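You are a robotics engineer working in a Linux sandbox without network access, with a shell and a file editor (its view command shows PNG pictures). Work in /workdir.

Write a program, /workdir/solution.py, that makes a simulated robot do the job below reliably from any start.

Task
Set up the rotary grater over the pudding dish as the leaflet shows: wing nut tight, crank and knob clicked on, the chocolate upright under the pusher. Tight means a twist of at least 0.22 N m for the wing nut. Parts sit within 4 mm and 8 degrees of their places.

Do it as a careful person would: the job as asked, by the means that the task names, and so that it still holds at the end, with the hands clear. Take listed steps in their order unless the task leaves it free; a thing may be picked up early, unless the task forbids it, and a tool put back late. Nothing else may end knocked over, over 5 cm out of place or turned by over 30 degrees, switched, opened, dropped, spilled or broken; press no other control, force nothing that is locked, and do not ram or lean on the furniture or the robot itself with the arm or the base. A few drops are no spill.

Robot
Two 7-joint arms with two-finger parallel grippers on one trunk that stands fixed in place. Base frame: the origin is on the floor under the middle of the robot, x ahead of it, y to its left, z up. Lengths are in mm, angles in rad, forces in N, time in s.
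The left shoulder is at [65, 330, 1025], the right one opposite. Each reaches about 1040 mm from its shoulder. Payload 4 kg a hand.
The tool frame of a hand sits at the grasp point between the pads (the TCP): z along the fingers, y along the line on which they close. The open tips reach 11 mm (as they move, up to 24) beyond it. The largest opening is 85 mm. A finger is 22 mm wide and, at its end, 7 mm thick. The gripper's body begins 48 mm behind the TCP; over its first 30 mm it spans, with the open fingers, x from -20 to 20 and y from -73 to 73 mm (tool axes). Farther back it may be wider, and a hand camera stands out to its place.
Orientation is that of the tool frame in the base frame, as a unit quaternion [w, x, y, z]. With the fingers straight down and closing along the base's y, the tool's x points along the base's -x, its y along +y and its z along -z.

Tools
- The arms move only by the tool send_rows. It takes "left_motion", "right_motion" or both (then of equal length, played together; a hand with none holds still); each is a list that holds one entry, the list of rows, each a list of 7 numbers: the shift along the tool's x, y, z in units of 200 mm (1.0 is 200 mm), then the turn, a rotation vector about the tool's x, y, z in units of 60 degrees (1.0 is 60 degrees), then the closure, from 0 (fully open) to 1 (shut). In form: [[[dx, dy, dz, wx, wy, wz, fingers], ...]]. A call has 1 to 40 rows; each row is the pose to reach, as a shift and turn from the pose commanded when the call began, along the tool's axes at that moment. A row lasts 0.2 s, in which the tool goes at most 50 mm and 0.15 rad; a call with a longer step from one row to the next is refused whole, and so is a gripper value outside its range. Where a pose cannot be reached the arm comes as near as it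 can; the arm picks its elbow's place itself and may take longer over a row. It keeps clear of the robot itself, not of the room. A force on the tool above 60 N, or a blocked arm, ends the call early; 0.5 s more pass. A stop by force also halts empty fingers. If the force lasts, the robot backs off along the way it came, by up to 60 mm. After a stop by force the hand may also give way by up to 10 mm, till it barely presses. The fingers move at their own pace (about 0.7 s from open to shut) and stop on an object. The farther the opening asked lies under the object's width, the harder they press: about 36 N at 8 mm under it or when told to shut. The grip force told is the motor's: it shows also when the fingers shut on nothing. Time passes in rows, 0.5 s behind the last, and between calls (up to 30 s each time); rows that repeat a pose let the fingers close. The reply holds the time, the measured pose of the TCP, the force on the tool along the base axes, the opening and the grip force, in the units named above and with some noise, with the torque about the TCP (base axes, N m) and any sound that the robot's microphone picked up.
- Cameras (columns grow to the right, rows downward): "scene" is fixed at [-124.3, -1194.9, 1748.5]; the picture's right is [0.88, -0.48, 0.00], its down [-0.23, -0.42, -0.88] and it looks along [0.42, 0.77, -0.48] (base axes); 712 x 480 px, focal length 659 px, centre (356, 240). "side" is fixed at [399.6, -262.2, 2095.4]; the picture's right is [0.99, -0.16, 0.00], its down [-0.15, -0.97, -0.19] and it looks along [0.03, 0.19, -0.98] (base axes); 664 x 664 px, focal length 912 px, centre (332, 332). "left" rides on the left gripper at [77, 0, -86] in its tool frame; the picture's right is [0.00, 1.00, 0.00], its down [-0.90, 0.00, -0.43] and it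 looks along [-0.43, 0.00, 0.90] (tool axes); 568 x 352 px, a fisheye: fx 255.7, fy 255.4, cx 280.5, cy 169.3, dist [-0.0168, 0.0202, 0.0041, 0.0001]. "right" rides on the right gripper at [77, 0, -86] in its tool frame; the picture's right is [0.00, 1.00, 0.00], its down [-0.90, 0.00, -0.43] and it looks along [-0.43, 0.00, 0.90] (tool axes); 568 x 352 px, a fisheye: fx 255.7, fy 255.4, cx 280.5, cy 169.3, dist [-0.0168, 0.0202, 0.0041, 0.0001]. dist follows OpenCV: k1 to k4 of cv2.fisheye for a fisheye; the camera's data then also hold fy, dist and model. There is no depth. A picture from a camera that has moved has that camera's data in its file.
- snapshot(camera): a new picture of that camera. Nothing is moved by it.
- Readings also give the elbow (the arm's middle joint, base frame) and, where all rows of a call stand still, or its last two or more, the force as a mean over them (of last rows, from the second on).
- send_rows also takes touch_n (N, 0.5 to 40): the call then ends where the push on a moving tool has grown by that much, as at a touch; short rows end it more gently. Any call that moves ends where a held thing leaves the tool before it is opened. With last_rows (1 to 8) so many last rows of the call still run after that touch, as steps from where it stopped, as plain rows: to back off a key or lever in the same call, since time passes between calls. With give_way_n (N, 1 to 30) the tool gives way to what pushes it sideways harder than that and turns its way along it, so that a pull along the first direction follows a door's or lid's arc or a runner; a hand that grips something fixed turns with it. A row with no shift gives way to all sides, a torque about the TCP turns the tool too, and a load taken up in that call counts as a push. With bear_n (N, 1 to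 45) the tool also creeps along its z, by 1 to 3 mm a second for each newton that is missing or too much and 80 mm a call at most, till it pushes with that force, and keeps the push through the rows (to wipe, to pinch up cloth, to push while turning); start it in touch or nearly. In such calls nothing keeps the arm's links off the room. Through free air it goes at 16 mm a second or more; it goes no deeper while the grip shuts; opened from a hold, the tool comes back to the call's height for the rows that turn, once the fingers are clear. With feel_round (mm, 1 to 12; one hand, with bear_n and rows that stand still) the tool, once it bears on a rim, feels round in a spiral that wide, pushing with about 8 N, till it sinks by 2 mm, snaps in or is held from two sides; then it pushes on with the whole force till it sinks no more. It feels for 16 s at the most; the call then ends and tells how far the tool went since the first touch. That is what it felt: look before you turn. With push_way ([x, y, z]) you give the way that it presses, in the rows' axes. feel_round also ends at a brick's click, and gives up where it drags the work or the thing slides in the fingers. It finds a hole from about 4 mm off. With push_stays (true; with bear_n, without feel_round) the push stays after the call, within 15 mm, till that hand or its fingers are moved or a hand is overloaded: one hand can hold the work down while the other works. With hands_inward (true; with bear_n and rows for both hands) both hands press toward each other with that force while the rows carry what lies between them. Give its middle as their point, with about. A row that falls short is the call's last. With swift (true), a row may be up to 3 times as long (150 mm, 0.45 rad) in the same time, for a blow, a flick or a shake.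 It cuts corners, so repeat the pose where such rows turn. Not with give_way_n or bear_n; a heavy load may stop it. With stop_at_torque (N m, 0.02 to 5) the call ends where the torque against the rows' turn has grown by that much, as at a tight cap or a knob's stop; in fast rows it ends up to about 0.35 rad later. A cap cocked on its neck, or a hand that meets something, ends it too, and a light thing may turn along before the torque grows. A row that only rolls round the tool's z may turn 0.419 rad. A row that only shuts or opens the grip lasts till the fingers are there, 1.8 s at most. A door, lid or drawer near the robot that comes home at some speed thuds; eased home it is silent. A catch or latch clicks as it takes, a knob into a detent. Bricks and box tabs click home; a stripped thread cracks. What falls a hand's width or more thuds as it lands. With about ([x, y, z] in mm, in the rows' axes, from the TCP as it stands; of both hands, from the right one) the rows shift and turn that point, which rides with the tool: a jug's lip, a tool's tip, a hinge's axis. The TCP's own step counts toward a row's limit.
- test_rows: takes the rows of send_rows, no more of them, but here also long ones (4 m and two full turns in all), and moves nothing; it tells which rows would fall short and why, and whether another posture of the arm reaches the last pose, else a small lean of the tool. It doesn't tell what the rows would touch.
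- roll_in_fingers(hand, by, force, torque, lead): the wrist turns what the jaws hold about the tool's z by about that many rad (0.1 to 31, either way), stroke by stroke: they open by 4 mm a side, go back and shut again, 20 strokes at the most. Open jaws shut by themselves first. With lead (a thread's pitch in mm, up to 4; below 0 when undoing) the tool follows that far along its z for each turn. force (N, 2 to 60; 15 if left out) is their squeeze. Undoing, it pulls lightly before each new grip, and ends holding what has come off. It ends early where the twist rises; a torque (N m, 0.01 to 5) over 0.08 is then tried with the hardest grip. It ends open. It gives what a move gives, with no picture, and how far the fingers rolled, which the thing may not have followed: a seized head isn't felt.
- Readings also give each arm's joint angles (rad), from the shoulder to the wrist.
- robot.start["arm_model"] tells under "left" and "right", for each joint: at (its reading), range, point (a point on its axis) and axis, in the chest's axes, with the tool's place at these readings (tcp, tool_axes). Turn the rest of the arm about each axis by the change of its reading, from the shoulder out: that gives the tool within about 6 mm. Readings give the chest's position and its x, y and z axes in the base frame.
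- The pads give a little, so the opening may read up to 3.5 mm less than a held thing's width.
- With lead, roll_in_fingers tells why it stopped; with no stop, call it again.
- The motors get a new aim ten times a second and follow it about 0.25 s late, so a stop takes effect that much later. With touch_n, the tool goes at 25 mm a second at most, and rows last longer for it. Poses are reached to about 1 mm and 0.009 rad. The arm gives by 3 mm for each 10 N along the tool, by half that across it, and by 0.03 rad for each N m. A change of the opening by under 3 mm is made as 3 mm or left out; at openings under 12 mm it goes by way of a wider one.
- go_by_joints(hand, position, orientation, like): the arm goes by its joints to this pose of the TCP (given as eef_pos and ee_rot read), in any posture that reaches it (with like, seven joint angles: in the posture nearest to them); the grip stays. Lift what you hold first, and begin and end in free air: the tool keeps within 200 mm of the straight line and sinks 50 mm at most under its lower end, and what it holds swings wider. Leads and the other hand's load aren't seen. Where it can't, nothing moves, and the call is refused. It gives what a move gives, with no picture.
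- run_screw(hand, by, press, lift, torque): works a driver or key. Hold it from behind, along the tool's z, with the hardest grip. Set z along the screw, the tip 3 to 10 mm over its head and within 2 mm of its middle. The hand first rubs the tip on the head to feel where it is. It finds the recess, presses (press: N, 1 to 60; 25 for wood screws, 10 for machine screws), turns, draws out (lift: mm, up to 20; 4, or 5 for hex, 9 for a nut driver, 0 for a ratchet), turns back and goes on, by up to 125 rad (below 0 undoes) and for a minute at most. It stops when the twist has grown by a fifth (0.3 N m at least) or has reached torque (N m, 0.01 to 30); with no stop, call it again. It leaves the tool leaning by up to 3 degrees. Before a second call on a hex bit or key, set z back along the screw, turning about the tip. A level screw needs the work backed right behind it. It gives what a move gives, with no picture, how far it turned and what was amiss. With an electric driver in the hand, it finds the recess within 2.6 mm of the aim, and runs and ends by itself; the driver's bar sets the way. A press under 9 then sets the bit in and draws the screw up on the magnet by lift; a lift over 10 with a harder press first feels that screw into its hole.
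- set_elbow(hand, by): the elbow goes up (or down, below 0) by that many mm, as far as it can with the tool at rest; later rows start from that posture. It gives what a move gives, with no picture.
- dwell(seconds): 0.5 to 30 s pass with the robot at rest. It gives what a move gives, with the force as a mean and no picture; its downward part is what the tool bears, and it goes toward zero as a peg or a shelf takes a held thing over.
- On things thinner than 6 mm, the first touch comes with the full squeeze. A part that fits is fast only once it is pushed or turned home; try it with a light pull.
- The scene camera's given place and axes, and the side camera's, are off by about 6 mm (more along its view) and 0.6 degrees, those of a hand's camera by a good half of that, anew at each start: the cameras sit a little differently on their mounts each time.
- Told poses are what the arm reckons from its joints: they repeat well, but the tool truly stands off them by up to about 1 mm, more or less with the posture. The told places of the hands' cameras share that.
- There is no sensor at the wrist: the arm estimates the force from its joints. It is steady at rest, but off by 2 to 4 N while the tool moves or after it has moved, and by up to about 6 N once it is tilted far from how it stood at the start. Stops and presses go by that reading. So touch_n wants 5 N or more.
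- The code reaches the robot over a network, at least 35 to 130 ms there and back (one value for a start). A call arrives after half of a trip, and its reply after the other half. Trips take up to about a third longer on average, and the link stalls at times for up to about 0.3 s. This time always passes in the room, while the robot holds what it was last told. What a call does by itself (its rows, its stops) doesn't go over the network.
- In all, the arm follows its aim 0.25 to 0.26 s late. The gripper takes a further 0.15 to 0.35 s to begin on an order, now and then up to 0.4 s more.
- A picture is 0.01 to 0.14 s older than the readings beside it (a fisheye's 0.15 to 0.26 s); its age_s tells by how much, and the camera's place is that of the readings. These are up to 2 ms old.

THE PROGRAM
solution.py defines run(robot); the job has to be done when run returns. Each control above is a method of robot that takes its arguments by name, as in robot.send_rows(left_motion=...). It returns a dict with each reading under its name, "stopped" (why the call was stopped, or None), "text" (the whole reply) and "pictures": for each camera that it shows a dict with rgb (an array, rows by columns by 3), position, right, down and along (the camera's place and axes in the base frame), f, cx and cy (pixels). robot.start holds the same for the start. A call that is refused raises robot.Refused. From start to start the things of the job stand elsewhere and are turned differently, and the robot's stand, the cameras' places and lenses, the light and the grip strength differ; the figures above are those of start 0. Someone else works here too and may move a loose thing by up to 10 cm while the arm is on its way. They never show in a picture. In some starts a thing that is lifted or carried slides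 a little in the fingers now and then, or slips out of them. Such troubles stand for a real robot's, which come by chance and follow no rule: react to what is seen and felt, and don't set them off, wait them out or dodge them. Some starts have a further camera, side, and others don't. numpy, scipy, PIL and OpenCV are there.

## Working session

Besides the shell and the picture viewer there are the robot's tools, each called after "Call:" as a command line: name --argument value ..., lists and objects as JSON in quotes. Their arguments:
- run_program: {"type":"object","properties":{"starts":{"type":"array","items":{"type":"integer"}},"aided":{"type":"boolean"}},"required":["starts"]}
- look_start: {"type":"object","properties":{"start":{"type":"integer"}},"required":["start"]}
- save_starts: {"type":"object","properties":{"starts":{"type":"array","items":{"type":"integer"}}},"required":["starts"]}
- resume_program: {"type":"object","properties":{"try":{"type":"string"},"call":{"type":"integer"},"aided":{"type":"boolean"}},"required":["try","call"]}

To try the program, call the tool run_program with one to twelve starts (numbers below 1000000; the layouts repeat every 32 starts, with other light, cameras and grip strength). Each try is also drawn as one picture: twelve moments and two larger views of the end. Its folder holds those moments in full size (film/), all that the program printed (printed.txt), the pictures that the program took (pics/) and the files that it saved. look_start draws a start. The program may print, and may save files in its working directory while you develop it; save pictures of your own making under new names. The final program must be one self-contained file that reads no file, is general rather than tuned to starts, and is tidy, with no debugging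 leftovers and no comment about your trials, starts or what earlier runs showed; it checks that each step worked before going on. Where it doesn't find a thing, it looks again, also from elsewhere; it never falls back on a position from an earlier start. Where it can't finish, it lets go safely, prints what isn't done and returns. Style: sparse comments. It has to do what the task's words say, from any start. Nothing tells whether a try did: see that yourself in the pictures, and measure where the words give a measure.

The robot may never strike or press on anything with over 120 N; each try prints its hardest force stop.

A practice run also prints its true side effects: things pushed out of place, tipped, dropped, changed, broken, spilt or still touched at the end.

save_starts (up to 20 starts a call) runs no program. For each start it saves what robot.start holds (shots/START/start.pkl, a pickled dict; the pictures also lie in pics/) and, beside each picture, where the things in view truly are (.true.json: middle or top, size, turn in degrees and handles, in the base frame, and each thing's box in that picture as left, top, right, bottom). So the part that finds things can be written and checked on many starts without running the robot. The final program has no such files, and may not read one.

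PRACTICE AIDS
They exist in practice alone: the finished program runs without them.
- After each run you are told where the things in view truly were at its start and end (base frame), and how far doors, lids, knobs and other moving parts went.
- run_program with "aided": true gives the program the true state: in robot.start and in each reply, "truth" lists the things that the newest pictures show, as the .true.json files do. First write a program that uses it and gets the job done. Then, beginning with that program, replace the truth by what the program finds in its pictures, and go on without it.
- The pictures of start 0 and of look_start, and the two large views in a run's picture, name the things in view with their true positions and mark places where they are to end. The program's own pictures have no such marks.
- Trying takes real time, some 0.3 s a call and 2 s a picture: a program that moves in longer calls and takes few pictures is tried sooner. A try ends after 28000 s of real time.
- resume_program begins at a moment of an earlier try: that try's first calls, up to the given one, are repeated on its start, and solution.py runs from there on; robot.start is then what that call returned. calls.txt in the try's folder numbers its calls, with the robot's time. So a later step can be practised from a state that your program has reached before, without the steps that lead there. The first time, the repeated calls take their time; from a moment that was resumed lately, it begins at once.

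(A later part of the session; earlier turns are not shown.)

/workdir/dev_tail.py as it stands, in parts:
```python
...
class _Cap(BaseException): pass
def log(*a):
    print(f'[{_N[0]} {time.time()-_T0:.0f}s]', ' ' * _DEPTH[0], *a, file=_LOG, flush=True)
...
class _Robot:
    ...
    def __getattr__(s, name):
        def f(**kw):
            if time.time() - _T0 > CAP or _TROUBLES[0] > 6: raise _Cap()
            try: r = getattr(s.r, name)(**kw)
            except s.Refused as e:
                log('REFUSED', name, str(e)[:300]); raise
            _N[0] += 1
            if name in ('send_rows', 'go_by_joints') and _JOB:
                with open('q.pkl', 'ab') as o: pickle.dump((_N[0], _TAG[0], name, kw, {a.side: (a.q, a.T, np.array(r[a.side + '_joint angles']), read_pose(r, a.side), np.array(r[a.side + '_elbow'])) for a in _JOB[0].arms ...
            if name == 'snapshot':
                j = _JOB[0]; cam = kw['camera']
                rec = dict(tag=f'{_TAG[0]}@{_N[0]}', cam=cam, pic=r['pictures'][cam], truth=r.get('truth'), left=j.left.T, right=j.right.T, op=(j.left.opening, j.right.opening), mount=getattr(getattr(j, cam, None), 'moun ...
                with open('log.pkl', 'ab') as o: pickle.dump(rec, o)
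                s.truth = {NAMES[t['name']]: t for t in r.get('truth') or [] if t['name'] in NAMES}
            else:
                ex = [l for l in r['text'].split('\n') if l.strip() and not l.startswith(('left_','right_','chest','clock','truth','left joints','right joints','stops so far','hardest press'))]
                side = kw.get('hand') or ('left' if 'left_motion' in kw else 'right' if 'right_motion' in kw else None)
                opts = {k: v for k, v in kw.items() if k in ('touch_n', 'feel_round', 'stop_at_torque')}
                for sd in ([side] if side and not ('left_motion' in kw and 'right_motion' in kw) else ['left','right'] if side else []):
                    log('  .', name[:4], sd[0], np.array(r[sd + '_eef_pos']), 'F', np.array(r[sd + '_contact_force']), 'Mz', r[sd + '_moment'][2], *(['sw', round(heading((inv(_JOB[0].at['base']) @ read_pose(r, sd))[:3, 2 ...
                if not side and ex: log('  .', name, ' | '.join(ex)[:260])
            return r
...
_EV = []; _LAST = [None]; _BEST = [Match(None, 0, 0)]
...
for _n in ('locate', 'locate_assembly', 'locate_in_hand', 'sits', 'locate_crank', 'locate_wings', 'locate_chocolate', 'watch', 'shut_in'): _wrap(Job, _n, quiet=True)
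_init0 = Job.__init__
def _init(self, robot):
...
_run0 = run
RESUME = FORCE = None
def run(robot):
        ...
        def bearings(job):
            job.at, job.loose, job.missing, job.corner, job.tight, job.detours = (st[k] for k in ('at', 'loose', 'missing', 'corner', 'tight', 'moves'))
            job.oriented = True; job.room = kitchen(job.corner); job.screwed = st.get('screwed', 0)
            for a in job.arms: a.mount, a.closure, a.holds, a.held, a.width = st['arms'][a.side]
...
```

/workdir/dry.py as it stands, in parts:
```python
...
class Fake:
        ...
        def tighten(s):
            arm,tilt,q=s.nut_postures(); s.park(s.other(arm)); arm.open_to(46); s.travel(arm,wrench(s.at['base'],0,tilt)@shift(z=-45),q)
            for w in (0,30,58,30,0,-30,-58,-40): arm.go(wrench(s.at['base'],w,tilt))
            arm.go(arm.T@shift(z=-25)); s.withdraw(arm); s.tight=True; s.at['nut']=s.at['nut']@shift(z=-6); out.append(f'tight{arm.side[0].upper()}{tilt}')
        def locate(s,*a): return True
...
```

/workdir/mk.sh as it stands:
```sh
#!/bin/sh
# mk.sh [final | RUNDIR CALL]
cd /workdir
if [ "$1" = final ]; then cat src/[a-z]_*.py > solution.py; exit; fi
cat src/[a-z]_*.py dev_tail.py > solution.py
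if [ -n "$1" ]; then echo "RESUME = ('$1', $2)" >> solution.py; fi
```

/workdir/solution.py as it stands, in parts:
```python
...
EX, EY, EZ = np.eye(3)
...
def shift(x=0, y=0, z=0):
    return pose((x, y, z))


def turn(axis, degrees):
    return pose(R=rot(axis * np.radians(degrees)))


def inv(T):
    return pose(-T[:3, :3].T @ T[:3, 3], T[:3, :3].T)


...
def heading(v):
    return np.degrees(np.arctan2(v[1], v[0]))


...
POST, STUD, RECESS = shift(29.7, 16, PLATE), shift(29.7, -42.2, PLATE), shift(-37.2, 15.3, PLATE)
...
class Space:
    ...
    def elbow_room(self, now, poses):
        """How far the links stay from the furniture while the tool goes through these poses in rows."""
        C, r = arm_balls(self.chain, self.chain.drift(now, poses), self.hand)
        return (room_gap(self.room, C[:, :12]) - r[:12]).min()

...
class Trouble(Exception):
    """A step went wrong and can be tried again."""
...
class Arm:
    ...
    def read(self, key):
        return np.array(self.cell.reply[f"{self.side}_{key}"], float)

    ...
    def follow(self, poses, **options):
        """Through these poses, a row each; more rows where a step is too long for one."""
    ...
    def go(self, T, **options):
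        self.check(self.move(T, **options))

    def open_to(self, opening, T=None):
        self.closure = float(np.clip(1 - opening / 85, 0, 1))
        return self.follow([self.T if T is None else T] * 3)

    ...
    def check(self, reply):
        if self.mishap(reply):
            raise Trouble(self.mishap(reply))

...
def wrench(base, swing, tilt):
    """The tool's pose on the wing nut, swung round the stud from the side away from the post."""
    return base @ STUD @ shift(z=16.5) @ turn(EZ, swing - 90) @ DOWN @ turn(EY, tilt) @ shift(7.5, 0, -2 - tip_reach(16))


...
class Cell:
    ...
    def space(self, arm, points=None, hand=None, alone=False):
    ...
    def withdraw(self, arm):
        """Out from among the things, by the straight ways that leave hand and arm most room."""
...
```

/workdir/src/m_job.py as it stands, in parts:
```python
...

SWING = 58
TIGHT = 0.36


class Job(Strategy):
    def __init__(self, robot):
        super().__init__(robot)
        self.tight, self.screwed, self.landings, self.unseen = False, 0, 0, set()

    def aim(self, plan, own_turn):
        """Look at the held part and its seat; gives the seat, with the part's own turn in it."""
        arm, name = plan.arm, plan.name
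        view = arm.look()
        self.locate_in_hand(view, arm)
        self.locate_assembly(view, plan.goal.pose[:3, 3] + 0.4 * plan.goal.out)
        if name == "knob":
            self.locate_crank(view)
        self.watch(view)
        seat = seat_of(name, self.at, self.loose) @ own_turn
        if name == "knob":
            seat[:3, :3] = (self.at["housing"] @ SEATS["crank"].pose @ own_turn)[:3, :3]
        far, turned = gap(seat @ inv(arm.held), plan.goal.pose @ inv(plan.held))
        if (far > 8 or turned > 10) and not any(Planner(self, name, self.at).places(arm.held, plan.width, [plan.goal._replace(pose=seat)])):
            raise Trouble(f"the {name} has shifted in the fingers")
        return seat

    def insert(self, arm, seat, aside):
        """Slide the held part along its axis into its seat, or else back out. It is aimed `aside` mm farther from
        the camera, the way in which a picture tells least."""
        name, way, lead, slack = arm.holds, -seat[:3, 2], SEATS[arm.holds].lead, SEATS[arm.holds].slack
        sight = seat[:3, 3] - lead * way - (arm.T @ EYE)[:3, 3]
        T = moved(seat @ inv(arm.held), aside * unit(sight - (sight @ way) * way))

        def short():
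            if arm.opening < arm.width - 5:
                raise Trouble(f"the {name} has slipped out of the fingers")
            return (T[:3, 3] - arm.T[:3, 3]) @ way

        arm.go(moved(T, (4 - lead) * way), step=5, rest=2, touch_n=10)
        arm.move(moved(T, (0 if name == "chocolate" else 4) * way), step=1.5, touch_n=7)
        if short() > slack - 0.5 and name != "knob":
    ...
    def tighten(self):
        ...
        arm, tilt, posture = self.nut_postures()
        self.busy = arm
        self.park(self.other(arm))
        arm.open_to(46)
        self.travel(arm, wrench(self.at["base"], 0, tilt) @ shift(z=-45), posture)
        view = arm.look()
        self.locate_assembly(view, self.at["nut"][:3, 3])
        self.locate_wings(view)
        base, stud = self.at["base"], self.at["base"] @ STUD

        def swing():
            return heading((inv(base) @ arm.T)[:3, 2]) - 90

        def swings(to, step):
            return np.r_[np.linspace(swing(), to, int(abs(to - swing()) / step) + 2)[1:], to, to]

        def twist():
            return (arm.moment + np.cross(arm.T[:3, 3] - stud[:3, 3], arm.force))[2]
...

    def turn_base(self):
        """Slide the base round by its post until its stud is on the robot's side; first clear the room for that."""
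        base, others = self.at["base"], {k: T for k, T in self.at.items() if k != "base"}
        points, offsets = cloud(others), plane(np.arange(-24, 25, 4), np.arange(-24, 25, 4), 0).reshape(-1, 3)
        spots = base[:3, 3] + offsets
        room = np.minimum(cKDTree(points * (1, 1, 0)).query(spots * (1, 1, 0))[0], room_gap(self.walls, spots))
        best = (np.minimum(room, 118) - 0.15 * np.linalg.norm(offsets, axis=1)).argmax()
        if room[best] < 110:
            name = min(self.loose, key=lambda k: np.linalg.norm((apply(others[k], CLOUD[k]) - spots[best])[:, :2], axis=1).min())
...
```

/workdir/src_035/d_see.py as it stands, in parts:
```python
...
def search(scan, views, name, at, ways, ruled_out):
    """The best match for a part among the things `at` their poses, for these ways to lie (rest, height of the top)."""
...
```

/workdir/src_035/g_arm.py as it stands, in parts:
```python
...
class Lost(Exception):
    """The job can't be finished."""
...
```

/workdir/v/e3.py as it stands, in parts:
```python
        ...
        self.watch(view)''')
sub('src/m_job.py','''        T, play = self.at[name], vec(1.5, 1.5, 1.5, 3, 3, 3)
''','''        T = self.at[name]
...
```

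```bash
cd /workdir && cut -c1-210 runs/015_start0/printed.txt | grep -v "grater base" | tail -70; cat p5.py | head -60
```

```text
1 first t 243.7 right [451.6 -57.1 966.6] z [ 0.35 -0.35 -0.87] F [-2.5  0.7  1.7] M [ 0.22 -0.44  0.23] op 34.0 36.3
    truth wing nut [457.0, -62.0, 947.0] -136.0 0 {}
6 stroke0 15.8 [ 0.19 -0.35 -0.01] -45 t 253.3 right [451.7 -57.1 967.2] z [ 0.35 -0.34 -0.87] F [-1.9  0.7  3.2] M [ 0.33 -0.4   0.27] op 15.8 35.6
    truth wing nut [457.0, -62.0, 947.0] 135.0 0 {}
11 stroke1 34.0 [-0.14  0.03  0.11] -45 t 263.2 right [451.9 -57.1 966.6] z [ 0.34 -0.34 -0.88] F [-2.9  1.2  2.4] M [-0.02 -0.32  0.19] op 34.0 35.5
    truth wing nut [457.0, -62.0, 947.0] 44.0 0 {}
16 stroke2 15.8 [-0.08 -0.02 -0.12] -44 t 273.1 right [452.  -57.5 966.3] z [ 0.34 -0.34 -0.88] F [-1.3  1.4 -0.3] M [ 0.17 -0.42  0.28] op 15.8 35.7
    truth wing nut [457.0, -62.0, 947.0] -45.0 0 {}
21 stroke3 34.0 [0.15 0.17 0.16] -45 t 283.4 right [452.2 -57.7 966.4] z [ 0.34 -0.34 -0.88] F [-2.7 -0.7  2.9] M [ 0.16 -0.42  0.24] op 34.0 35.7
    truth wing nut [457.0, -62.0, 946.0] -136.0 0 {}
26 stroke4 15.8 [-0.24  0.06 -0.21] -45 t 293.7 right [452.3 -57.7 965.9] z [ 0.34 -0.34 -0.88] F [-0.2  1.6  2.2] M [ 0.02 -0.28  0.2 ] op 15.8 35.7
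    truth wing nut [457.0, -62.0, 946.0] 134.0 0 {}
31 stroke5 34.0 [-0.23  0.38 -0.04] -45 t 303.6 right [452.5 -58.  965.9] z [ 0.34 -0.34 -0.88] F [-3.4  1.7  1.7] M [-0.19 -0.55  0.04] op 34.0 35.2
    truth wing nut [457.0, -62.0, 946.0] 43.0 0 {}
36 stroke6 15.8 [-0.19  0.05 -0.1 ] -45 t 314.0 right [452.6 -58.1 965.6] z [ 0.34 -0.35 -0.87] F [-0.7 -2.6  3.2] M [-0.02 -0.46  0.24] op 15.8 35.9
    truth wing nut [457.0, -62.0, 946.0] -46.0 0 {}
41 stroke7 34.0 [-0.16 -0.1   0.13] -45 t 324.8 right [452.2 -57.7 965. ] z [ 0.34 -0.34 -0.87] F [ 1.7 -2.8  1.3] M [ 0.03 -0.24  0.06] op 34.0 35.8
    truth wing nut [457.0, -62.0, 945.0] -136.0 0 {}
46 stroke8 15.8 [0.06 0.13 0.  ] -45 t 335.0 right [451.9 -57.3 964.8] z [ 0.34 -0.35 -0.87] F [ 0.8 -2.   0.8] M [ 0.03 -0.47  0.36] op 15.8 35.7
    truth wing nut [457.0, -62.0, 945.0] 134.0 0 {}
51 stroke9 34.0 [0.04 0.15 0.14] -45 t 345.5 right [451.2 -56.6 965. ] z [ 0.35 -0.34 -0.87] F [ 0.7 -2.9  2.9] M [ 0.42 -0.4   0.21] op 34.0 35.8
    truth wing nut [457.0, -62.0, 945.0] 44.0 0 {}
56 stroke10 15.8 [-0.14 -0.01 -0.17] -45 t 356.3 right [450.8 -56.3 964.4] z [ 0.34 -0.35 -0.87] F [ 0.1 -1.2  2.7] M [ 0.04 -0.42  0.14] op 15.8 35.8
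    truth wing nut [457.0, -62.0, 945.0] -45.0 0 {}
61 stroke11 34.0 [-0.2   0.29  0.19] -45 t 366.3 right [450.3 -55.4 964.5] z [ 0.35 -0.35 -0.87] F [-1.4 -2.3  3.8] M [ 0.24 -0.28  0.31] op 34.0 36.3
    truth wing nut [457.0, -62.0, 944.0] -136.0 0 {}
66 stroke12 15.8 [-0.26 -0.05 -0.03] -45 t 376.4 right [450.5 -56.1 964.4] z [ 0.35 -0.35 -0.87] F [-1.  -0.6  5. ] M [ 0.13 -0.27  0.22] op 15.8 35.9
    truth wing nut [457.0, -62.0, 944.0] 135.0 0 {}
71 stroke13 34.0 [ 0.03  0.16 -0.01] -45 t 386.2 right [451.1 -56.8 963.9] z [ 0.34 -0.35 -0.87] F [-1.7  2.4  1. ] M [ 0.05 -0.25  0.27] op 34.0 35.7
    truth wing nut [457.0, -62.0, 944.0] 44.0 0 {}
76 stroke14 15.8 [-0.31  0.23 -0.1 ] -45 t 397.3 right [451.6 -56.8 963.4] z [ 0.34 -0.35 -0.87] F [-3.5  1.9 -1.8] M [ 0.12 -0.34  0.35] op 15.8 35.8
    truth wing nut [457.0, -62.0, 944.0] -44.0 0 {}
81 stroke15 34.0 [-0.02  0.05  0.12] -45 t 407.0 right [451.5 -57.1 963.3] z [ 0.35 -0.34 -0.87] F [-0.5  1.   0.7] M [-0.11 -0.08 -0.13] op 34.0 35.8
    truth wing nut [457.0, -62.0, 943.0] -133.0 0 {}
86 stroke16 15.8 [-0.05 -0.39 -0.16] -44 t 416.9 right [451.6 -57.2 963.1] z [ 0.35 -0.34 -0.88] F [ 1.5 -3.4  3.1] M [ 0.08 -0.01  0.09] op 15.8 35.7
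    truth wing nut [457.0, -62.0, 943.0] 140.0 0 {}
91 stroke17 34.0 [-0.11  0.14  0.  ] -45 t 427.1 right [450.8 -56.3 963.1] z [ 0.34 -0.34 -0.88] F [-0.1 -3.5  3.5] M [ 0.22 -0.43  0.27] op 34.0 36.1
    truth wing nut [457.0, -62.0, 943.0] 49.0 0 {}
96 stroke18 15.8 [0.08 0.31 0.26] -45 t 437.0 right [449.7 -55.3 962.6] z [ 0.34 -0.34 -0.88] F [-4.1 -0.9  2.8] M [ 0.47 -0.06  0.21] op 14.9 36.1
    truth wing nut [457.0, -62.0, 943.0] -27.0 0 {}
  ! 101 send_rows stopped in row 3 (right hand): the held thing left the tool; the commanded pose is now the measured one ['stopped in row 3 (right hand): the held thing left the tool; the commanded pose is now
101 stroke19 33.3 [0.16 0.08 0.01] 27 t 444.9 right [448.6 -66.3 963. ] z [ 0.43  0.22 -0.87] F [0.8 1.  0.9] M [-0.1  -0.01 -0.02] op 14.9 11.6
    truth wing nut [457.0, -62.0, 943.0] 6.0 0 {}
def run(robot):
    c=Cell(robot); R,L=c.R,c.L
    axis=vec(456.4,-62.2,940)
    def swing(deg,dz=0,**kw):
        T0=R.T; n=int(abs(deg)/5)+1
        return R.follow([moved(pose(axis)@turn(EZ,deg*k/n)@pose(-axis)@T0,EZ*dz*k/n) for k in range(1,n+1)],**kw)
    def head(): return heading(R.T[:3,2])
    def st(tag):
        c.snap(R,'s'); b,n=c.truth['grater base'],c.truth['wing nut']
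        print(tag,f'h {head():.1f}','nut',n['yaw'],n['centre'][2],'base',b['yaw'],b['centre'][:2],'F',R.force,'M',R.moment,'op',R.opening)
        return n['yaw'],b['yaw']
    psi,b=st('start')
    for k in range(6):
        R.open_to(46)
        opts=[wrap(psi-f,180) for f in (0,80,70,60,50,40)]; h0=max(h for h in opts if h<56)
        R.move(grasp((*axis[:2],934.5),head(),40,16,-2,-7.5)); swing(h0-head()); R.move(grasp((*axis[:2],934.5),h0,40,16,-2,-7.5)); st('set'); R.open_to(0); st('grip')
        while head()>-48:
            swing(-10); psi,b=st('  ')
            if abs(b+90)>3: 
                R.open_to(46); st('open'); return
```

```bash
cd /workdir && cut -c1-170 runs/016_start0/printed.txt | tail -70; cut -c1-170 runs/017_start0/printed.txt | head -30
```

```text
    truth grater base [499.0, -32.0, 927.0] -90.0 0 {}
    truth wing nut [457.0, -62.0, 943.0] -27.0 0 {}
2 -49 t 438.1 right [450.4 -54.9 962.8] z [ 0.32 -0.36 -0.88] F [-6.3  2.5  2.9] M [-0.04 -0.26  0.29] op 14.9 36.3
    truth grater base [499.0, -32.0, 927.0] -90.0 0 {}
    truth wing nut [457.0, -62.0, 943.0] -31.0 0 {}
4 -53 t 439.2 right [450.7 -54.6 962.7] z [ 0.29 -0.38 -0.88] F [-4.2  3.3  2. ] M [-0.13 -0.29  0.23] op 14.9 35.9
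    truth grater base [499.0, -32.0, 927.0] -90.0 0 {}
    truth wing nut [457.0, -62.0, 943.0] -35.0 0 {}
6 -57 t 440.2 right [451.2 -54.3 962.7] z [ 0.26 -0.4  -0.88] F [-6.9  0.3  1.7] M [ 0.26 -0.45  0.16] op 14.9 35.5
    truth grater base [499.0, -32.0, 927.0] -90.0 0 {}
    truth wing nut [457.0, -62.0, 943.0] -39.0 0 {}
8 -61 t 441.3 right [452.  -53.8 962.6] z [ 0.23 -0.42 -0.88] F [-5.5  1.4  0.1] M [ 0.19 -0.2   0.2 ] op 14.9 35.6
    truth grater base [499.0, -32.0, 927.0] -90.0 0 {}
    truth wing nut [457.0, -62.0, 943.0] -42.0 0 {}
10 -65 t 442.4 right [452.5 -53.5 962.6] z [ 0.2  -0.44 -0.88] F [-5.2  4.4  1. ] M [-0.11 -0.23  0.1 ] op 14.9 35.6
    truth grater base [499.0, -32.0, 927.0] -90.0 0 {}
    truth wing nut [457.0, -62.0, 943.0] -46.0 0 {}
12 -68 t 443.5 right [453.  -53.1 962.5] z [ 0.18 -0.45 -0.87] F [-4.9  2.8  0.9] M [-0.23 -0.21  0.36] op 14.9 35.9
    truth grater base [499.0, -32.0, 927.0] -90.0 0 {}
    truth wing nut [457.0, -62.0, 943.0] -50.0 0 {}
14 -70 t 444.6 right [453.8 -51.4 962.4] z [ 0.17 -0.48 -0.86] F [-5.   4.4  0.6] M [-0.55 -0.63  1.03] op 14.9 35.5
    truth grater base [500.0, -32.0, 927.0] -91.0 0 {}
    truth wing nut [457.0, -61.0, 943.0] -52.0 0 {}
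16 -73 t 445.7 right [456.1 -48.3 962.4] z [ 0.15 -0.49 -0.86] F [ 0.2 12.1  2.4] M [-1.08 -0.11  1.07] op 14.9 35.6
    truth grater base [503.0, -31.0, 927.0] -94.0 0 {}
    truth wing nut [459.0, -58.0, 943.0] -56.0 0 {}
18 open -76.9 t 447.8 right [452.3 -51.1 959.9] z [ 0.11 -0.47 -0.87] F [-8.9  7.3 -1.9] M [-0.46 -0.11  0.54] op 47.2 0.1
    truth grater base [509.0, -35.0, 927.0] -92.0 0 {}
    truth wing nut [466.0, -64.0, 943.0] -53.0 0 {}
start h -45.0 nut 49.0 943.0 base -90.0 [499.0, -32.0] F [-0.1 -3.5  3.5] M [ 0.22 -0.43  0.27] op 34.0
set h 48.6 nut 49.0 943.0 base -90.0 [499.0, -32.0] F [-0.7  2.6  0.9] M [-0.03 -0.15 -0.04] op 45.5
grip h 49.2 nut 49.0 943.0 base -90.0 [499.0, -32.0] F [ 0.7 -0.4  2.8] M [0.25 0.05 0.13] op 15.8
   h 39.5 nut 39.0 943.0 base -90.0 [499.0, -32.0] F [0.1 1.2 3. ] M [0.06 0.17 0.19] op 15.8
   h 29.4 nut 29.0 943.0 base -90.0 [499.0, -32.0] F [0.4 0.5 3.2] M [0.29 0.25 0.19] op 15.8
   h 19.1 nut 20.0 943.0 base -90.0 [499.0, -32.0] F [-0.1  0.4  0.5] M [0.3  0.24 0.25] op 15.8
   h 9.3 nut 10.0 943.0 base -90.0 [499.0, -32.0] F [ 1.1 -1.2  1. ] M [0.36 0.35 0.21] op 15.8
   h -0.8 nut 0.0 943.0 base -90.0 [499.0, -32.0] F [-1.5  1.3  1.4] M [0.18 0.05 0.02] op 15.8
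   h -10.9 nut -10.0 943.0 base -90.0 [499.0, -32.0] F [-0.1  0.5  1.3] M [0.13 0.12 0.09] op 15.8
   h -21.1 nut -20.0 943.0 base -90.0 [499.0, -32.0] F [-3.2 -0.5  1.1] M [ 0.36 -0.22  0.35] op 15.8
   h -31.0 nut -29.0 943.0 base -90.0 [499.0, -32.0] F [-1.6 -1.1  1. ] M [ 0.26 -0.21  0.33] op 15.8
   h -41.0 nut -39.0 943.0 base -90.0 [499.0, -32.0] F [-4.9 -1.6  2. ] M [ 0.55 -0.19  0.35] op 15.8
   h -50.9 nut -49.0 943.0 base -90.0 [499.0, -32.0] F [-5.9  1.3 -0.2] M [ 0.01 -0.51  0.29] op 15.8
set h 51.1 nut -49.0 943.0 base -90.0 [499.0, -32.0] F [-1.   1.3  2.6] M [-0.02  0.03 -0.05] op 45.9
grip h 51.6 nut -49.0 943.0 base -90.0 [499.0, -32.0] F [0.8 2.6 2.9] M [-0.13  0.17  0.02] op 34.0
   h 41.9 nut -59.0 943.0 base -90.0 [499.0, -32.0] F [1.7 0.4 4. ] M [0.21 0.17 0.19] op 34.0
   h 31.7 nut -70.0 942.0 base -90.0 [499.0, -32.0] F [-0.2  0.6  3.5] M [0.19 0.12 0.1 ] op 34.0
   h 22.1 nut -79.0 942.0 base -90.0 [499.0, -32.0] F [1.  1.1 2. ] M [0.22 0.16 0.05] op 34.0
   h 11.5 nut -90.0 942.0 base -90.0 [499.0, -32.0] F [ 0.1 -0.9  1.7] M [0.51 0.05 0.42] op 34.0
   h 1.8 nut -100.0 942.0 base -90.0 [499.0, -32.0] F [-0.4 -1.2  2.1] M [0.45 0.14 0.28] op 34.0
   h -8.2 nut -110.0 942.0 base -90.0 [499.0, -32.0] F [-1.4  1.6  3.4] M [ 0.3  -0.13  0.13] op 34.0
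   h -18.2 nut -120.0 942.0 base -90.0 [499.0, -32.0] F [-3.9  0.6 -0.2] M [ 0.25 -0.62  0.3 ] op 34.0
   h -28.2 nut -130.0 942.0 base -90.0 [499.0, -32.0] F [-1.6 -0.2  1. ] M [ 0.21 -0.08  0.16] op 34.0
   h -38.3 nut -140.0 942.0 base -90.0 [499.0, -32.0] F [-2.3 -1.   0.8] M [ 0.21 -0.17  0.42] op 34.0
   h -48.2 nut -150.0 942.0 base -90.0 [499.0, -32.0] F [-5.6  0.   0.3] M [ 0.   -0.69  0.47] op 34.0
set h 29.9 nut -150.0 942.0 base -90.0 [499.0, -32.0] F [-1.2  2.2  1.6] M [-0.28  0.02 -0.2 ] op 46.5
grip h 29.9 nut -150.0 942.0 base -90.0 [499.0, -32.0] F [-0.8  2.4  2. ] M [-0.24  0.15 -0.13] op 15.8
   h 20.0 nut -150.0 942.0 base -90.0 [499.0, -32.0] F [ 0.7 -0.7  3.2] M [0.12 0.45 0.36] op 15.5
   h 10.5 nut -150.0 942.0 base -90.0 [499.0, -32.0] F [1.4 1.9 0.3] M [ 0.13 -0.02  0.2 ] op 14.9
   h 0.5 nut -159.0 942.0 base -90.0 [499.0, -32.0] F [-1.1 -1.4  0.9] M [0.35 0.05 0.41] op 15.2
```

```bash
cd /workdir && cut -c1-170 runs/017_start0/printed.txt | tail -n +31; grep -n "def wrench" -A8 src/*.py; grep -n "^def pinch" -A14 src/*.py; grep -n "^def across" -A6 src/*.py
```

```text
   h -9.2 nut -168.0 942.0 base -90.0 [499.0, -32.0] F [-0.5  0.1  0.2] M [0.02 0.02 0.43] op 15.2
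   h -18.8 nut -177.0 942.0 base -90.0 [499.0, -32.0] F [-3.4 -1.8  0.9] M [ 0.24 -0.36  0.87] op 15.2
   h -29.0 nut 173.0 942.0 base -90.0 [499.0, -32.0] F [-3.3 -1.3  0.2] M [-0.01 -0.43  0.72] op 15.5
   h -38.6 nut 164.0 942.0 base -90.0 [499.0, -32.0] F [-4.2 -3.   0.1] M [ 0.21 -0.42  1.14] op 15.5
   h -48.4 nut 157.0 942.0 base -90.0 [499.0, -32.0] F [-6.5 -2.5  0.9] M [ 0.14 -0.19  1.21] op 16.5
set h -23.4 nut 156.0 942.0 base -90.0 [499.0, -32.0] F [-0.5  0.6  1.1] M [0.   0.09 0.09] op 45.9
grip h -23.1 nut 156.0 942.0 base -90.0 [499.0, -32.0] F [-2.4  0.5 -0.2] M [ 0.21 -0.35  0.21] op 15.8
   h -33.0 nut 156.0 942.0 base -90.0 [499.0, -32.0] F [-0.2  2.1  0.4] M [ 0.14 -0.25  0.11] op 15.5
   h -43.2 nut 156.0 942.0 base -90.0 [499.0, -32.0] F [-0.8  2.   3.1] M [ 0.28 -0.16  0.18] op 15.2
   h -51.9 nut 154.0 942.0 base -90.0 [499.0, -32.0] F [-3.7 -1.6  3.2] M [ 0.05 -0.19  1.  ] op 16.8
set h -25.7 nut 154.0 942.0 base -90.0 [499.0, -32.0] F [-1.4  0.5 -0.1] M [ 0.03 -0.07  0.08] op 45.9
grip h -25.8 nut 154.0 942.0 base -90.0 [499.0, -32.0] F [ 0.4  1.6 -0.4] M [ 0.03 -0.04  0.02] op 15.8
   h -35.7 nut 154.0 942.0 base -90.0 [499.0, -32.0] F [-2.8  2.4  0. ] M [ 0.06 -0.26  0.34] op 15.5
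   h -46.2 nut 154.0 942.0 base -90.0 [499.0, -32.0] F [-4.7  0.8  1.1] M [ 0.28 -0.12  0.44] op 14.9
   h -54.3 nut 153.0 942.0 base -90.0 [499.0, -32.0] F [-9.1 -0.1  1.1] M [-0.04 -0.42  1.17] op 17.2
set h -26.6 nut 152.0 942.0 base -90.0 [499.0, -32.0] F [-3.4 -1.6  1.2] M [ 0.29 -0.24  0.46] op 46.9
grip h -26.6 nut 152.0 942.0 base -90.0 [499.0, -32.0] F [-1.8  0.5  2.3] M [ 0.32 -0.18  0.39] op 15.8
   h -36.8 nut 152.0 942.0 base -90.0 [499.0, -32.0] F [-2.   3.   0.6] M [ 0.15 -0.21  0.38] op 15.5
   h -46.7 nut 152.0 942.0 base -90.0 [499.0, -32.0] F [-5.   2.4  0.8] M [ 0.25 -0.49  0.61] op 15.2
   h -55.3 nut 151.0 942.0 base -90.0 [499.0, -32.0] F [-7.7  0.8  0.8] M [-0.25 -0.27  1.27] op 17.2
src/h_plan.py:243:def wrench(base, swing, tilt):
src/h_plan.py-244-    """The tool's pose on the wing nut, swung round the stud from the side away from the post."""
src/h_plan.py-245-    return base @ STUD @ shift(z=16.5) @ turn(EZ, swing - 90) @ DOWN @ turn(EY, tilt) @ shift(7.5, 0, -2 - tip_reach(16))
src/h_plan.py-246-
src/h_plan.py-247-
src/h_plan.py-248-def backing(drum):
src/h_plan.py-249-    """(cost, tool pose) in which two fingers, 36 mm apart, rest against the end of the drum's collar."""
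src/h_plan.py-250-    along = heading(-drum[:3, 2])
src/h_plan.py-251-    for roll, tilt, flip in product((0, 20, -20, 40, -40), (0, 20, 40), (0, 180)):
src/h_plan.py:69:def pinch(frame, tilt, width, room):
src/h_plan.py-70-    """The tool's pose in a part's frame; a tilt above 0 brings the hand's camera over the part."""
src/h_plan.py-71-    down = vec(-np.sin(np.radians(tilt)), 0, np.cos(np.radians(tilt)))
src/h_plan.py-72-    tip = tip_reach(width)
src/h_plan.py-73-    middle, corner = vec(0, 0, tip - 9), vec(-11 * np.clip(tilt / 20, -1, 1), 0, tip)
src/h_plan.py-74-    reach = 11 * abs(down[0]) + 9 * max(down[2], 0)
src/h_plan.py-75-    spot = middle
src/h_plan.py-76-    if abs(tilt) < 80 and reach > room:
src/h_plan.py-77-        spot = middle + (corner - middle) * min(1, (reach - room) / ((corner - middle) @ down))
src/h_plan.py-78-    return frame @ turn(EY, tilt) @ pose(-spot)
src/h_plan.py-79-
src/h_plan.py-80-
src/h_plan.py-81-def lean(T):
src/h_plan.py-82-    return angle(T[:3, 2], -EZ)
src/h_plan.py-83-
src/h_plan.py:5:def across(heading, height):
src/h_plan.py-6-    return shift(z=height) @ turn(EZ, heading + 90) @ DOWN
src/h_plan.py-7-
src/h_plan.py-8-
src/h_plan.py-9-def endwise(height):
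src/h_plan.py-10-    return shift(z=height) @ turn(EX, 90)
src/h_plan.py-11-
```

```bash
cd /workdir && cat > v/tq.py <<'EOF'
import glob,re,sys,numpy as np
rows=[]
for f in sorted(glob.glob('runs/03[125]_start*/trace.txt')):
    L=[l for l in open(f) if ' sw ' in l]
    P=[]
    for l in L:
        m=re.search(r'send (.) \[(.*?)\] F \[(.*?)\] Mz (\S+) sw (\S+) (\S+) op (\S+)',l)
        if m: P.append((m[1],np.array(m[2].split(),float),np.array(m[3].split(),float),float(m[4]),int(m[5]),int(m[6]),float(m[7]),'stop_at' in l,'stopped' in l,l))
    d=[]
    for i in range(1,len(P)-1):
        if P[i][7]:
            d.append((P[i][3]-P[i+1][3],P[i][3]-P[i-1][3],P[i][6],P[i][8],P[i-1][6]))
            if P[i][8]: print('   STOP',f,P[i][9][:200])
    if d:
        d=np.array(d); rows.append(d); print(f[5:17],P[0][0],len(d),'load-unload mean %.2f sd %.2f max %.2f'%(d[:,0].mean(),d[:,0].std(),d[:,0].max()),' end-begin mean %.2f sd %.2f max %.2f'%(d[:,1].mean(),d[:,1].std(),d[:,1].max()), 'ops', sorted(set(d[:,2].round().astype(int).tolist())))
d=np.concatenate(rows); print(len(d), d[:,0].mean(), d[:,0].std(), np.percentile(d[:,0],[50,90,99,100]))
EOF
./py v/tq.py
```

```text
   STOP runs/031_start11/trace.txt [169 366s]      . send l [432.   -2.3 959.1] F [ 1.4 -2.   0.2] Mz -0.13 sw -55 0 op 14.9 {'stop_at_torque': 0.7} the left forearm leant on something, up to 73 N | stopped in row 16 (left hand): the a
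   STOP runs/031_start11/trace.txt [177 391s]      . send l [433.7  -5.  959.6] F [ 2.9  0.3 -3. ] Mz -0.14 sw -56 244 op 14.9 {'stop_at_torque': 0.7} the left upper arm leant on something, up to 20 N | stopped in row 12 (left hand): t
   STOP runs/031_start11/trace.txt [185 417s]      . send l [434.1  -6.1 959.4] F [1.6 0.5 0.9] Mz -0.03 sw -56 425 op 33.2 {'stop_at_torque': 0.7} the left upper arm leant on something, up to 15 N | stopped in row 11 (left hand): the 
   STOP runs/031_start11/trace.txt [189 427s]      . send l [434.1  -5.7 959.3] F [0.3 2.5 0.1] Mz -0.13 sw -56 441 op 14.9 {'stop_at_torque': 0.7} the left upper arm leant on something, up to 30 N | stopped in row 10 (left hand): the 
   STOP runs/031_start11/trace.txt [193 444s]      . send l [433.7  -4.8 958.6] F [-5.3 10.5  5. ] Mz 0.09 sw -54 491 op 15.2 {'stop_at_torque': 0.7} the left forearm leant on something, up to 47 N | stopped in row 17 (left hand): the 
031_start11/ l 8 load-unload mean -0.05 sd 0.05 max 0.04  end-begin mean -0.20 sd 0.15 max 0.13 ops [15, 33, 34]
031_start19/ r 10 load-unload mean 0.08 sd 0.13 max 0.41  end-begin mean -0.08 sd 0.15 max 0.16 ops [15, 16, 33, 34]
031_start2/t l 16 load-unload mean 0.07 sd 0.09 max 0.30  end-begin mean 0.00 sd 0.17 max 0.33 ops [15, 16, 34]
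031_start20/ r 16 load-unload mean -0.07 sd 0.09 max 0.12  end-begin mean 0.04 sd 0.11 max 0.23 ops [15, 16, 34]
   STOP runs/031_start23/trace.txt [198 488s]      . send r [469.6 -38.  959.2] F [ 2.5  2.4 -0.4] Mz -0.47 sw 41 847 op 14.7 {'stop_at_torque': 0.7} stopped in row 3 (right hand): the held thing left the tool; the commanded pose is no
031_start23/ r 12 load-unload mean 0.11 sd 0.09 max 0.21  end-begin mean 0.39 sd 0.23 max 0.76 ops [15, 16, 34]
031_start26/ r 16 load-unload mean 0.01 sd 0.07 max 0.22  end-begin mean 0.33 sd 0.17 max 0.70 ops [15, 16, 34]
031_start3/t r 16 load-unload mean 0.03 sd 0.08 max 0.19  end-begin mean 0.47 sd 0.24 max 0.82 ops [15, 16, 33, 34]
031_start5/t r 15 load-unload mean 0.03 sd 0.08 max 0.25  end-begin mean 0.20 sd 0.14 max 0.58 ops [15, 16, 33, 34]
   STOP runs/032_start0/trace.txt [159 405s]      . send r [449.6 -53.  959.5] F [-2.7  2.1  1. ] Mz 0.26 sw -53 192 op 34.0 {'stop_at_torque': 0.7} stopped in row 15 (right hand): the torque grew by the amount asked; the commanded po
   STOP runs/032_start0/trace.txt [167 425s]      . send r [448.8 -69.3 958.6] F [2.5 0.5 4.9] Mz 0.21 sw 42 372 op 14.9 {'stop_at_torque': 0.7} stopped in row 3 (right hand): the held thing left the tool; the commanded pose is now th
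   STOP runs/032_start0/trace.txt [175 456s]      . send r [451.  -53.2 959.3] F [-4.9 -0.4  0.9] Mz 0.52 sw -58 552 op 34.0 {'stop_at_torque': 0.7} stopped in row 17 (right hand): the torque grew by the amount asked; the commanded po
032_start0/t r 18 load-unload mean -0.03 sd 0.12 max 0.30  end-begin mean 0.25 sd 0.16 max 0.55 ops [15, 16, 34]
   STOP runs/032_start11/trace.txt [135 350s]      . send l [434.9   0.  959.9] F [-0.8  0.1  0.8] Mz -0.15 sw -55 0 op 14.9 {'stop_at_torque': 0.7} the left forearm leant on something, up to 55 N | stopped in row 16 (left hand): the a
032_start11/ l 16 load-unload mean 0.01 sd 0.10 max 0.20  end-begin mean 0.25 sd 0.15 max 0.46 ops [15, 16, 34]
032_start12/ r 15 load-unload mean 0.02 sd 0.11 max 0.28  end-begin mean -0.07 sd 0.24 max 0.48 ops [15, 16, 32, 33, 34]
032_start13/ r 15 load-unload mean 0.05 sd 0.11 max 0.27  end-begin mean 0.06 sd 0.16 max 0.35 ops [15, 16, 32, 33, 34]
032_start18/ r 19 load-unload mean 0.03 sd 0.10 max 0.18  end-begin mean -0.09 sd 0.15 max 0.18 ops [15, 16, 33, 34]
032_start19/ r 16 load-unload mean 0.01 sd 0.18 max 0.43  end-begin mean -0.08 sd 0.12 max 0.18 ops [15, 16, 34]
032_start2/t r 15 load-unload mean 0.01 sd 0.13 max 0.22  end-begin mean -0.09 sd 0.13 max 0.04 ops [15, 16, 33, 34]
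   STOP runs/032_start23/trace.txt [163 438s]      . send r [470.9 -16.5 958.5] F [ 1.5 -1.8  1.8] Mz 0.09 sw -58 179 op 34.0 {'stop_at_torque': 0.7} stopped in row 17 (right hand): the torque grew by the amount asked; the commanded po
032_start23/ r 15 load-unload mean 0.06 sd 0.10 max 0.29  end-begin mean 0.41 sd 0.16 max 0.69 ops [15, 16, 34]
   STOP runs/032_start26/trace.txt [184 511s]      . send r [427.3  31.4 957.9] F [-2.6  0.8  2.3] Mz -0.02 sw 42 847 op 15.4 {'stop_at_torque': 0.7} stopped in row 3 (right hand): the held thing left the tool; the commanded pose is no
032_start26/ r 16 load-unload mean -0.04 sd 0.07 max 0.08  end-begin mean 0.26 sd 0.17 max 0.53 ops [15, 16, 33, 34]
032_start6/t r 15 load-unload mean -0.06 sd 0.12 max 0.19  end-begin mean 0.34 sd 0.20 max 0.68 ops [15, 16, 34]
032_start8/t r 16 load-unload mean 0.04 sd 0.10 max 0.19  end-begin mean 0.31 sd 0.19 max 0.65 ops [15, 16, 34]
032_start9/t r 16 load-unload mean 0.01 sd 0.08 max 0.16  end-begin mean -0.03 sd 0.15 max 0.19 ops [15, 16, 34]
035_start1/t r 16 load-unload mean 0.01 sd 0.12 max 0.32  end-begin mean 0.16 sd 0.14 max 0.37 ops [15, 16, 33, 34]
035_start10/ r 15 load-unload mean 0.03 sd 0.08 max 0.25  end-begin mean 0.29 sd 0.13 max 0.54 ops [15, 16, 34]
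035_start14/ r 15 load-unload mean 0.04 sd 0.06 max 0.16  end-begin mean 0.34 sd 0.20 max 0.64 ops [15, 16, 34]
035_start15/ r 16 load-unload mean 0.02 sd 0.06 max 0.18  end-begin mean 0.07 sd 0.16 max 0.34 ops [15, 16, 33, 34]
035_start16/ r 15 load-unload mean -0.03 sd 0.11 max 0.17  end-begin mean 0.33 sd 0.21 max 0.63 ops [15, 16, 34]
035_start17/ r 15 load-unload mean -0.00 sd 0.09 max 0.14  end-begin mean 0.07 sd 0.15 max 0.40 ops [15, 16, 34]
035_start18/ r 16 load-unload mean -0.05 sd 0.07 max 0.09  end-begin mean -0.18 sd 0.14 max 0.14 ops [15, 16, 34]
   STOP runs/035_start21/trace.txt [180 523s]      . send r [416.6 -12.1 959.8] F [-1.9  0.1  0.1] Mz 0.02 sw -30 1030 op 14.7 {'stop_at_torque': 0.7} stopped in row 12 (right hand): the torque grew by the amount asked; the commanded p
035_start21/ r 16 load-unload mean 0.06 sd 0.18 max 0.47  end-begin mean 0.38 sd 0.19 max 0.60 ops [15, 16, 33, 34]
   STOP runs/035_start22/trace.txt [179 499s]      . send r [436.8  -5.3 960.1] F [-0.4 -0.1  1. ] Mz -0.16 sw -39 1034 op 14.7 {'stop_at_torque': 0.7} stopped in row 13 (right hand): the held thing left the tool; the commanded pose is
035_start22/ r 16 load-unload mean -0.03 sd 0.05 max 0.07  end-begin mean 0.27 sd 0.16 max 0.62 ops [15, 16, 33, 34]
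   STOP runs/035_start4/trace.txt [180 472s]      . send r [530.7 -20.1 960. ] F [1.1 0.4 1.6] Mz 0.05 sw 27 961 op 15.1 {'stop_at_torque': 0.7} stopped in row 5 (right hand): the held thing left the tool; the commanded pose is now th
035_start4/t r 15 load-unload mean -0.01 sd 0.07 max 0.17  end-begin mean -0.15 sd 0.12 max 0.10 ops [15, 16, 34]
035_start7/t r 17 load-unload mean 0.15 sd 0.12 max 0.38  end-begin mean 0.56 sd 0.18 max 0.80 ops [15, 16, 33, 34]
035_start8/t r 16 load-unload mean 0.06 sd 0.06 max 0.20  end-begin mean 0.38 sd 0.19 max 0.80 ops [15, 16, 34]
489 0.017566462167689163 0.11244088735527853 [0.01   0.162  0.3024 0.47  ]
```

```bash
cd /workdir && cat ed.py
cat > v/e40.py <<'EOF'
import re
p='src/m_job.py'; s=open(p).read()
a=s.index('        base, stud = self.at["base"], self.at["base"] @ STUD\n'); b=s.index('    def turn_base(self):')
s=s[:a]+'''        hand, careful = Wrench(arm, self.at["base"], tilt), False
        wings = heading((inv(hand.base) @ self.at["nut"])[:3, 0]) - 90
        arm.go(hand.at(0), step=5, touch_n=12)
        for _ in range(50):
            wings, careful = (wings + SWING - 18) % 180 - SWING + 18, careful or self.screwed > 5 * 360
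            start = min(wings, SWING)
            if self.space(arm).elbow_room(arm.q, hand.way(start) + [hand.at(s) for s in np.linspace(start, -SWING, 12)]) < 0:
                self.setbacks["dish", arm] += 1
                break
            hand.grip(start)
            if arm.opening < 12:
                self.loose.add("nut")
                self.missing.add("nut")
                raise Trouble("the wing nut isn't on its stud")
            # under load the wing tips slide on the pads, so they are then turned only a short way
            stopped = hand.drive(start - 24 if careful and arm.opening > 25 else -SWING, 12.5 if careful else 180)
            lag, strain = hand.lag(wings - start), hand.release()
            self.screwed += np.clip(wings - hand.swing - lag, 0, 130)
            wings = hand.swing + lag
            self.at["nut"] = hand.stud @ shift(z=max(20.6 - self.screwed / 360, 14.5)) @ turn(EZ, wings + 90)
            careful = careful or (stopped or strain > TIGHT) and self.screwed > 4 * 360
            self.tight = careful and strain > TIGHT and hand.try_again() > TIGHT
            if self.tight:
                break
        arm.follow(hand.way(np.clip(hand.swing, -40, 40)))
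        arm.go(arm.T @ shift(z=-25), step=8)
        self.withdraw(arm)
        if not self.tight:
            raise Trouble("the wing nut doesn't get tight")

'''+s[b:]
s=s.replace('''SWING = 58
TIGHT = 0.36

''','''SWING = 58
TIGHT = 0.42


class Wrench:
    """An arm at work on the wing nut; its swing round the stud is in degrees, and falls as the nut goes on."""

    def __init__(self, arm, base, tilt):
        self.arm, self.base, self.tilt, self.stud = arm, base, tilt, base @ STUD
        self.idle = self.twist()

    @property
    def swing(self):
        return heading((inv(self.base) @ self.arm.T)[:3, 2]) - 90

    def twist(self):
        """The torque on the hand about the stud, in N m."""
        lever = (self.arm.T - self.stud)[:3, 3] / 1000
        return (self.arm.moment + np.cross(lever, self.arm.force))[2]

    def at(self, swing):
        return wrench(self.base, swing, self.tilt)

    def swings(self, to, step):
        return np.linspace(self.swing, to, int(abs(to - self.swing) / step) + 2)[1:].tolist()

    def way(self, to):
        return [self.at(swing) for swing in self.swings(to, 8) + [to] * 2]

    def grip(self, swing):
        self.arm.check(self.arm.follow(self.way(swing)))
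        self.arm.open_to(0, self.at(swing))

    def drive(self, to, piece):
        """Turn the nut, `piece` degrees at a time, until the twist rises; true if it ends early."""
        for goal in self.swings(to, piece):
            turns = [turn(EZ, swing - self.swing) for swing in self.swings(goal, 8) + [goal] * 3]
            reply = self.arm.follow([self.stud @ R @ inv(self.stud) @ self.arm.T for R in turns], stop_at_torque=0.9)
            if reply["stopped"] or self.twist() - self.idle > TIGHT + 0.12:
                return True
        return False

    def lag(self, expected):
        """By how many degrees the gripped wings trail the pads."""
        if self.arm.opening > 31:
            return np.clip(expected + 4, 60, 85)
        return 11 if self.arm.opening < 18 else np.degrees(np.arcsin(self.arm.opening / 34.2)) - 6

    def release(self):
        """Open the fingers; gives the twist that this lets off, which is free of the reading's own bias."""
        loaded = self.twist()
        self.arm.open_to(46)
        self.idle = self.twist()
        return loaded - self.idle

    def try_again(self):
        end = self.swing - 2
        self.grip(min(end + 7, SWING))
        self.drive(end, 12)
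        return self.release()

''')
open(p,'w').write(s)
p='dev_tail.py'; s=open(p).read()
s=s.replace("round(_JOB[0].screwed)] if","round(_JOB[0].screwed), 'nut', [(t['yaw'], t['centre'][2]) for t in r.get('truth') or [] if t['name'] == 'wing nut']] if")
s=s.replace("_init0 = Job.__init__","""_rel0 = Wrench.release
def _rel(self):
    r = _rel0(self); log('   strain', round(r, 2), 'idle', round(self.idle, 2)); return r
Wrench.release = _rel
_tighten0 = Job.tighten
def _tighten(self):
    _tighten0(self); _EV.append(f'turns{self.screwed/360:.2f}')
    if STOP == 'tighten': raise _Cap()
Job.tighten = _tighten
STOP = None
_init0 = Job.__init__""")
s=s.replace("job.oriented = True;","job.tight = job.tight and not UNTIGHT; job.oriented = True;").replace("RESUME = FORCE = None","RESUME = FORCE = UNTIGHT = None")
open(p,'w').write(s)
EOF
./py v/e40.py && ./mk.sh 035_start1 227 && echo "UNTIGHT = 1; STOP = 'tighten'" >> solution.py && ./py -c "exec(open('solution.py').read())" && rm -f trace.txt; grep -n "^227\|^ *227" runs/035_start1/calls.txt | head; head -5 runs/035_start1/calls.txt
```

```text
import re
def sub(path, old, new, count=1):
    s=open(path).read()
    assert old in s, (path, old[:60])
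    open(path,'w').write(s.replace(old,new,count))
def method(path, name, new):
    s=open(path).read()
    m=re.search(r'^( *)def '+name+r'\(.*?(?=\n\n+(?:\1| {0,4})(?:def |class |@|#|[A-Z_]+ ?[,=])|\Z)', s, re.S|re.M)
    i=m.start(); ind=m.group(1)
    lines=s[i:].split('\n'); k=1
    while k<len(lines) and (not lines[k].strip() or lines[k].startswith(ind+' ')): k+=1
    while not lines[k-1].strip(): k-=1
    open(path,'w').write(s[:i]+new.strip('\n')+'\n'+'\n'.join(lines[k:]))
227:227 476.1 s send_rows
1 2.5 s go_by_joints
2 5.0 s go_by_joints
3 6.1 s send_rows
4 18.2 s go_by_joints
5 19.2 s dwell
```

```bash
cd /workdir && cat dry.py | head -90
```

```text
# dry run of the job on truth with a kinematic robot:  dry.py START ...
from simw import *
import traceback
class Refused(Exception): pass
class Fake:
    Refused=Refused
    def __init__(s,k): s.start=start(k); s.k=k
def dry(k,verbose=False):
    out=[]; t0=time.time(); N=[0]; warn=[]
    class J(Job):
        def get_bearings(s):
            s.corner=vec(396,-312)+stand(k); s.room=kitchen(s.corner); s.at=true_poses(truth(k)); s.reply=dict(s.reply); s.oriented=True; s.missing=set()
            for a in s.arms:
                Q,c=s.space(a,alone=True).postures(pose((150,300*(1 if a is s.left else -1),1150))@turn(EZ,90*(1 if a is s.left else -1))@DOWN); s.setq(a,Q[(c+2*np.linalg.norm(Q-a.q,axis=1)).argmin()])
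        def setq(s,a,q,T=None):
            T=a.chain.forward(q)[2][0] if T is None else T
            s.reply[a.side+'_joint angles']=q; s.reply[a.side+'_eef_pos']=T[:3,3]; s.reply[a.side+'_ee_rot']=quaternion(T)
        def call(s,name,**g):
            N[0]+=1; s.reply=dict(s.reply,stopped=None,text='')
            if name=='go_by_joints':
                a=getattr(s,g['hand']); s.setq(a,np.array(g['like']),read_pose({'x_ee_rot':g['orientation'],'x_eef_pos':g['position']},'x'))
            if name=='send_rows':
                for a in s.arms:
                    rows=g.get(a.side+'_motion')
                    if not rows: continue
                    assert len(rows[0])<=40, 'too many rows'
                    T0=prev=a.T
                    for i,r in enumerate(rows[0]):
                        T=T0@pose(200*vec(*r[:3]),rot(np.radians(60)*vec(*r[3:6]))); far,tu=gap(prev,T); prev=T
                        assert far<50 and tu<8.59,('row too long',far,tu)
                        if i%3 and i<len(rows[0])-1 or far+tu<1e-6 and gap(a.T,T)[0]<1e-3: continue
                        Q=a.chain.inverse(T,np.arange(-170,171,5)); Q=Q[a.chain.slack(Q)>0] if len(Q) else Q
                        d=np.linalg.norm(Q-a.q,axis=1) if len(Q) else np.array([9])
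                        if d.min()>1.3: warn.append(f'jump{d.min():.1f}@{out[-1][:12] if out else ""}')
                        s.setq(a,Q[d.argmin()] if len(Q) else a.q,T)
                    s.reply[a.side+'_opening']=max(85*(1-a.closure),s.expect if a.closure>0.99 else 0)
                if len([1 for a in s.arms if a.side+'_motion' in g])==2: s.snapped=True
            for a in s.arms:
                if a.holds: s.at[a.holds]=a.T@a.held
            return s.reply
        def take(s,p): s.expect=p.width; super().take(p)
        def turn_base(s): s.expect=22; out.append('TURN'); super().turn_base()
        def tighten(s):
            arm,tilt,q=s.nut_postures(); s.park(s.other(arm)); arm.open_to(46); s.travel(arm,wrench(s.at['base'],0,tilt)@shift(z=-45),q)
            for w in (0,30,58,30,0,-30,-58,-40): arm.go(wrench(s.at['base'],w,tilt))
            arm.go(arm.T@shift(z=-25)); s.withdraw(arm); s.tight=True; s.at['nut']=s.at['nut']@shift(z=-6); out.append(f'tight{arm.side[0].upper()}{tilt}')
        def locate(s,*a): return True
        def locate_assembly(s,*a): s.missing.discard('base')
        def locate_in_hand(s,*a): return 1
        def watch(s,*a): pass
        def locate_crank(s,*a): pass
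        def confirm(s,*a): pass
        def inspect(s,*a): return False
        def seat(s,p): out.append(show(p) if p.cost>30 else p.name[:3]+p.arm.side[0].upper()); super().seat(p)
        def set_down(s,p): out.append(f'**LAY {show(p)} up{p.goal.pose[2,:3].round(1)}**'); super().set_down(p)
        def recover(s): out.append('TROUBLE'); super().recover()
        def next_move(s,n):
            t=time.time(); r=super().next_move(n)
            if time.time()-t>25: out.append(f'({time.time()-t:.0f}s)')
            return r
    Arm.look=lambda a:None
    j=J(Fake(k)); dry.job=j
    try: j.do()
    except Lost as e: out.append(f'LOST {e}')
    except Exception: out.append(traceback.format_exc()[-700:])
    print('==',k,f'{time.time()-t0:.0f}s',N[0],' | '.join(out),warn[:4],flush=True)
if __name__=='__main__':
    for k in map(int,sys.argv[1:]): dry(k)
```

```bash
cd /workdir && cat > v/dryt.py <<'EOF'
src=open('dry.py').read()
a=src.index('        def tighten(s):'); b=src.index('        def locate(s')
src=src[:a]+'''        def tighten(s):
            s.expect=15.8
            try: Job.tighten(s)
            finally: out.append(f'screwed {s.screwed} tight {s.tight}')
            raise Lost('stop')
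        def locate_wings(s,*a): pass
'''+src[b:]
src=src.replace("s.reply=dict(s.reply,stopped=None,text='')","s.reply=dict(s.reply,stopped=None,text='')\n            for a in s.arms: s.reply[a.side+'_moment']=[0,0,0.7*(s.screwed>2100 and a.closure>0.99)]")
exec(src)
EOF
PYTHONPATH=. ./py v/dryt.py 1 && ./mk.sh
```

```text
Traceback (most recent call last):
  File "/workdir/v/dryt.py", line 11, in <module>
    exec(src)
    ~~~~^^^^^
  File "<string>", line 2, in <module>
  File "/workdir/simw.py", line 2, in <module>
    from dev import *
  File "/workdir/dev.py", line 2, in <module>
    for f in sorted(glob.glob('/workdir/src/[a-z]_*.py')): exec(compile(open(f).read(),f,'exec'))
                                                           ~~~~^^^^^^^^^^^^^^^^^^^^^^^^^^^^^^^^^^
  File "/workdir/src/a_geom.py", line 7, in <module>
    import cv2
ModuleNotFoundError: No module named 'cv2'
```

```bash
cd /workdir && cat py; cp v/dryt.py dryt.py; ./py dryt.py 1 && ./mk.sh
```

```text
#!/bin/sh
PYTHONPATH=/workdir:$PYTHONPATH exec python "$@"
== 1 17s 193 **LAY hopper r c5 w42 lean 0/0 up[0. 0. 1.]** | houL | wasL | nutR | screwed 2217.6 tight True | LOST stop []
```

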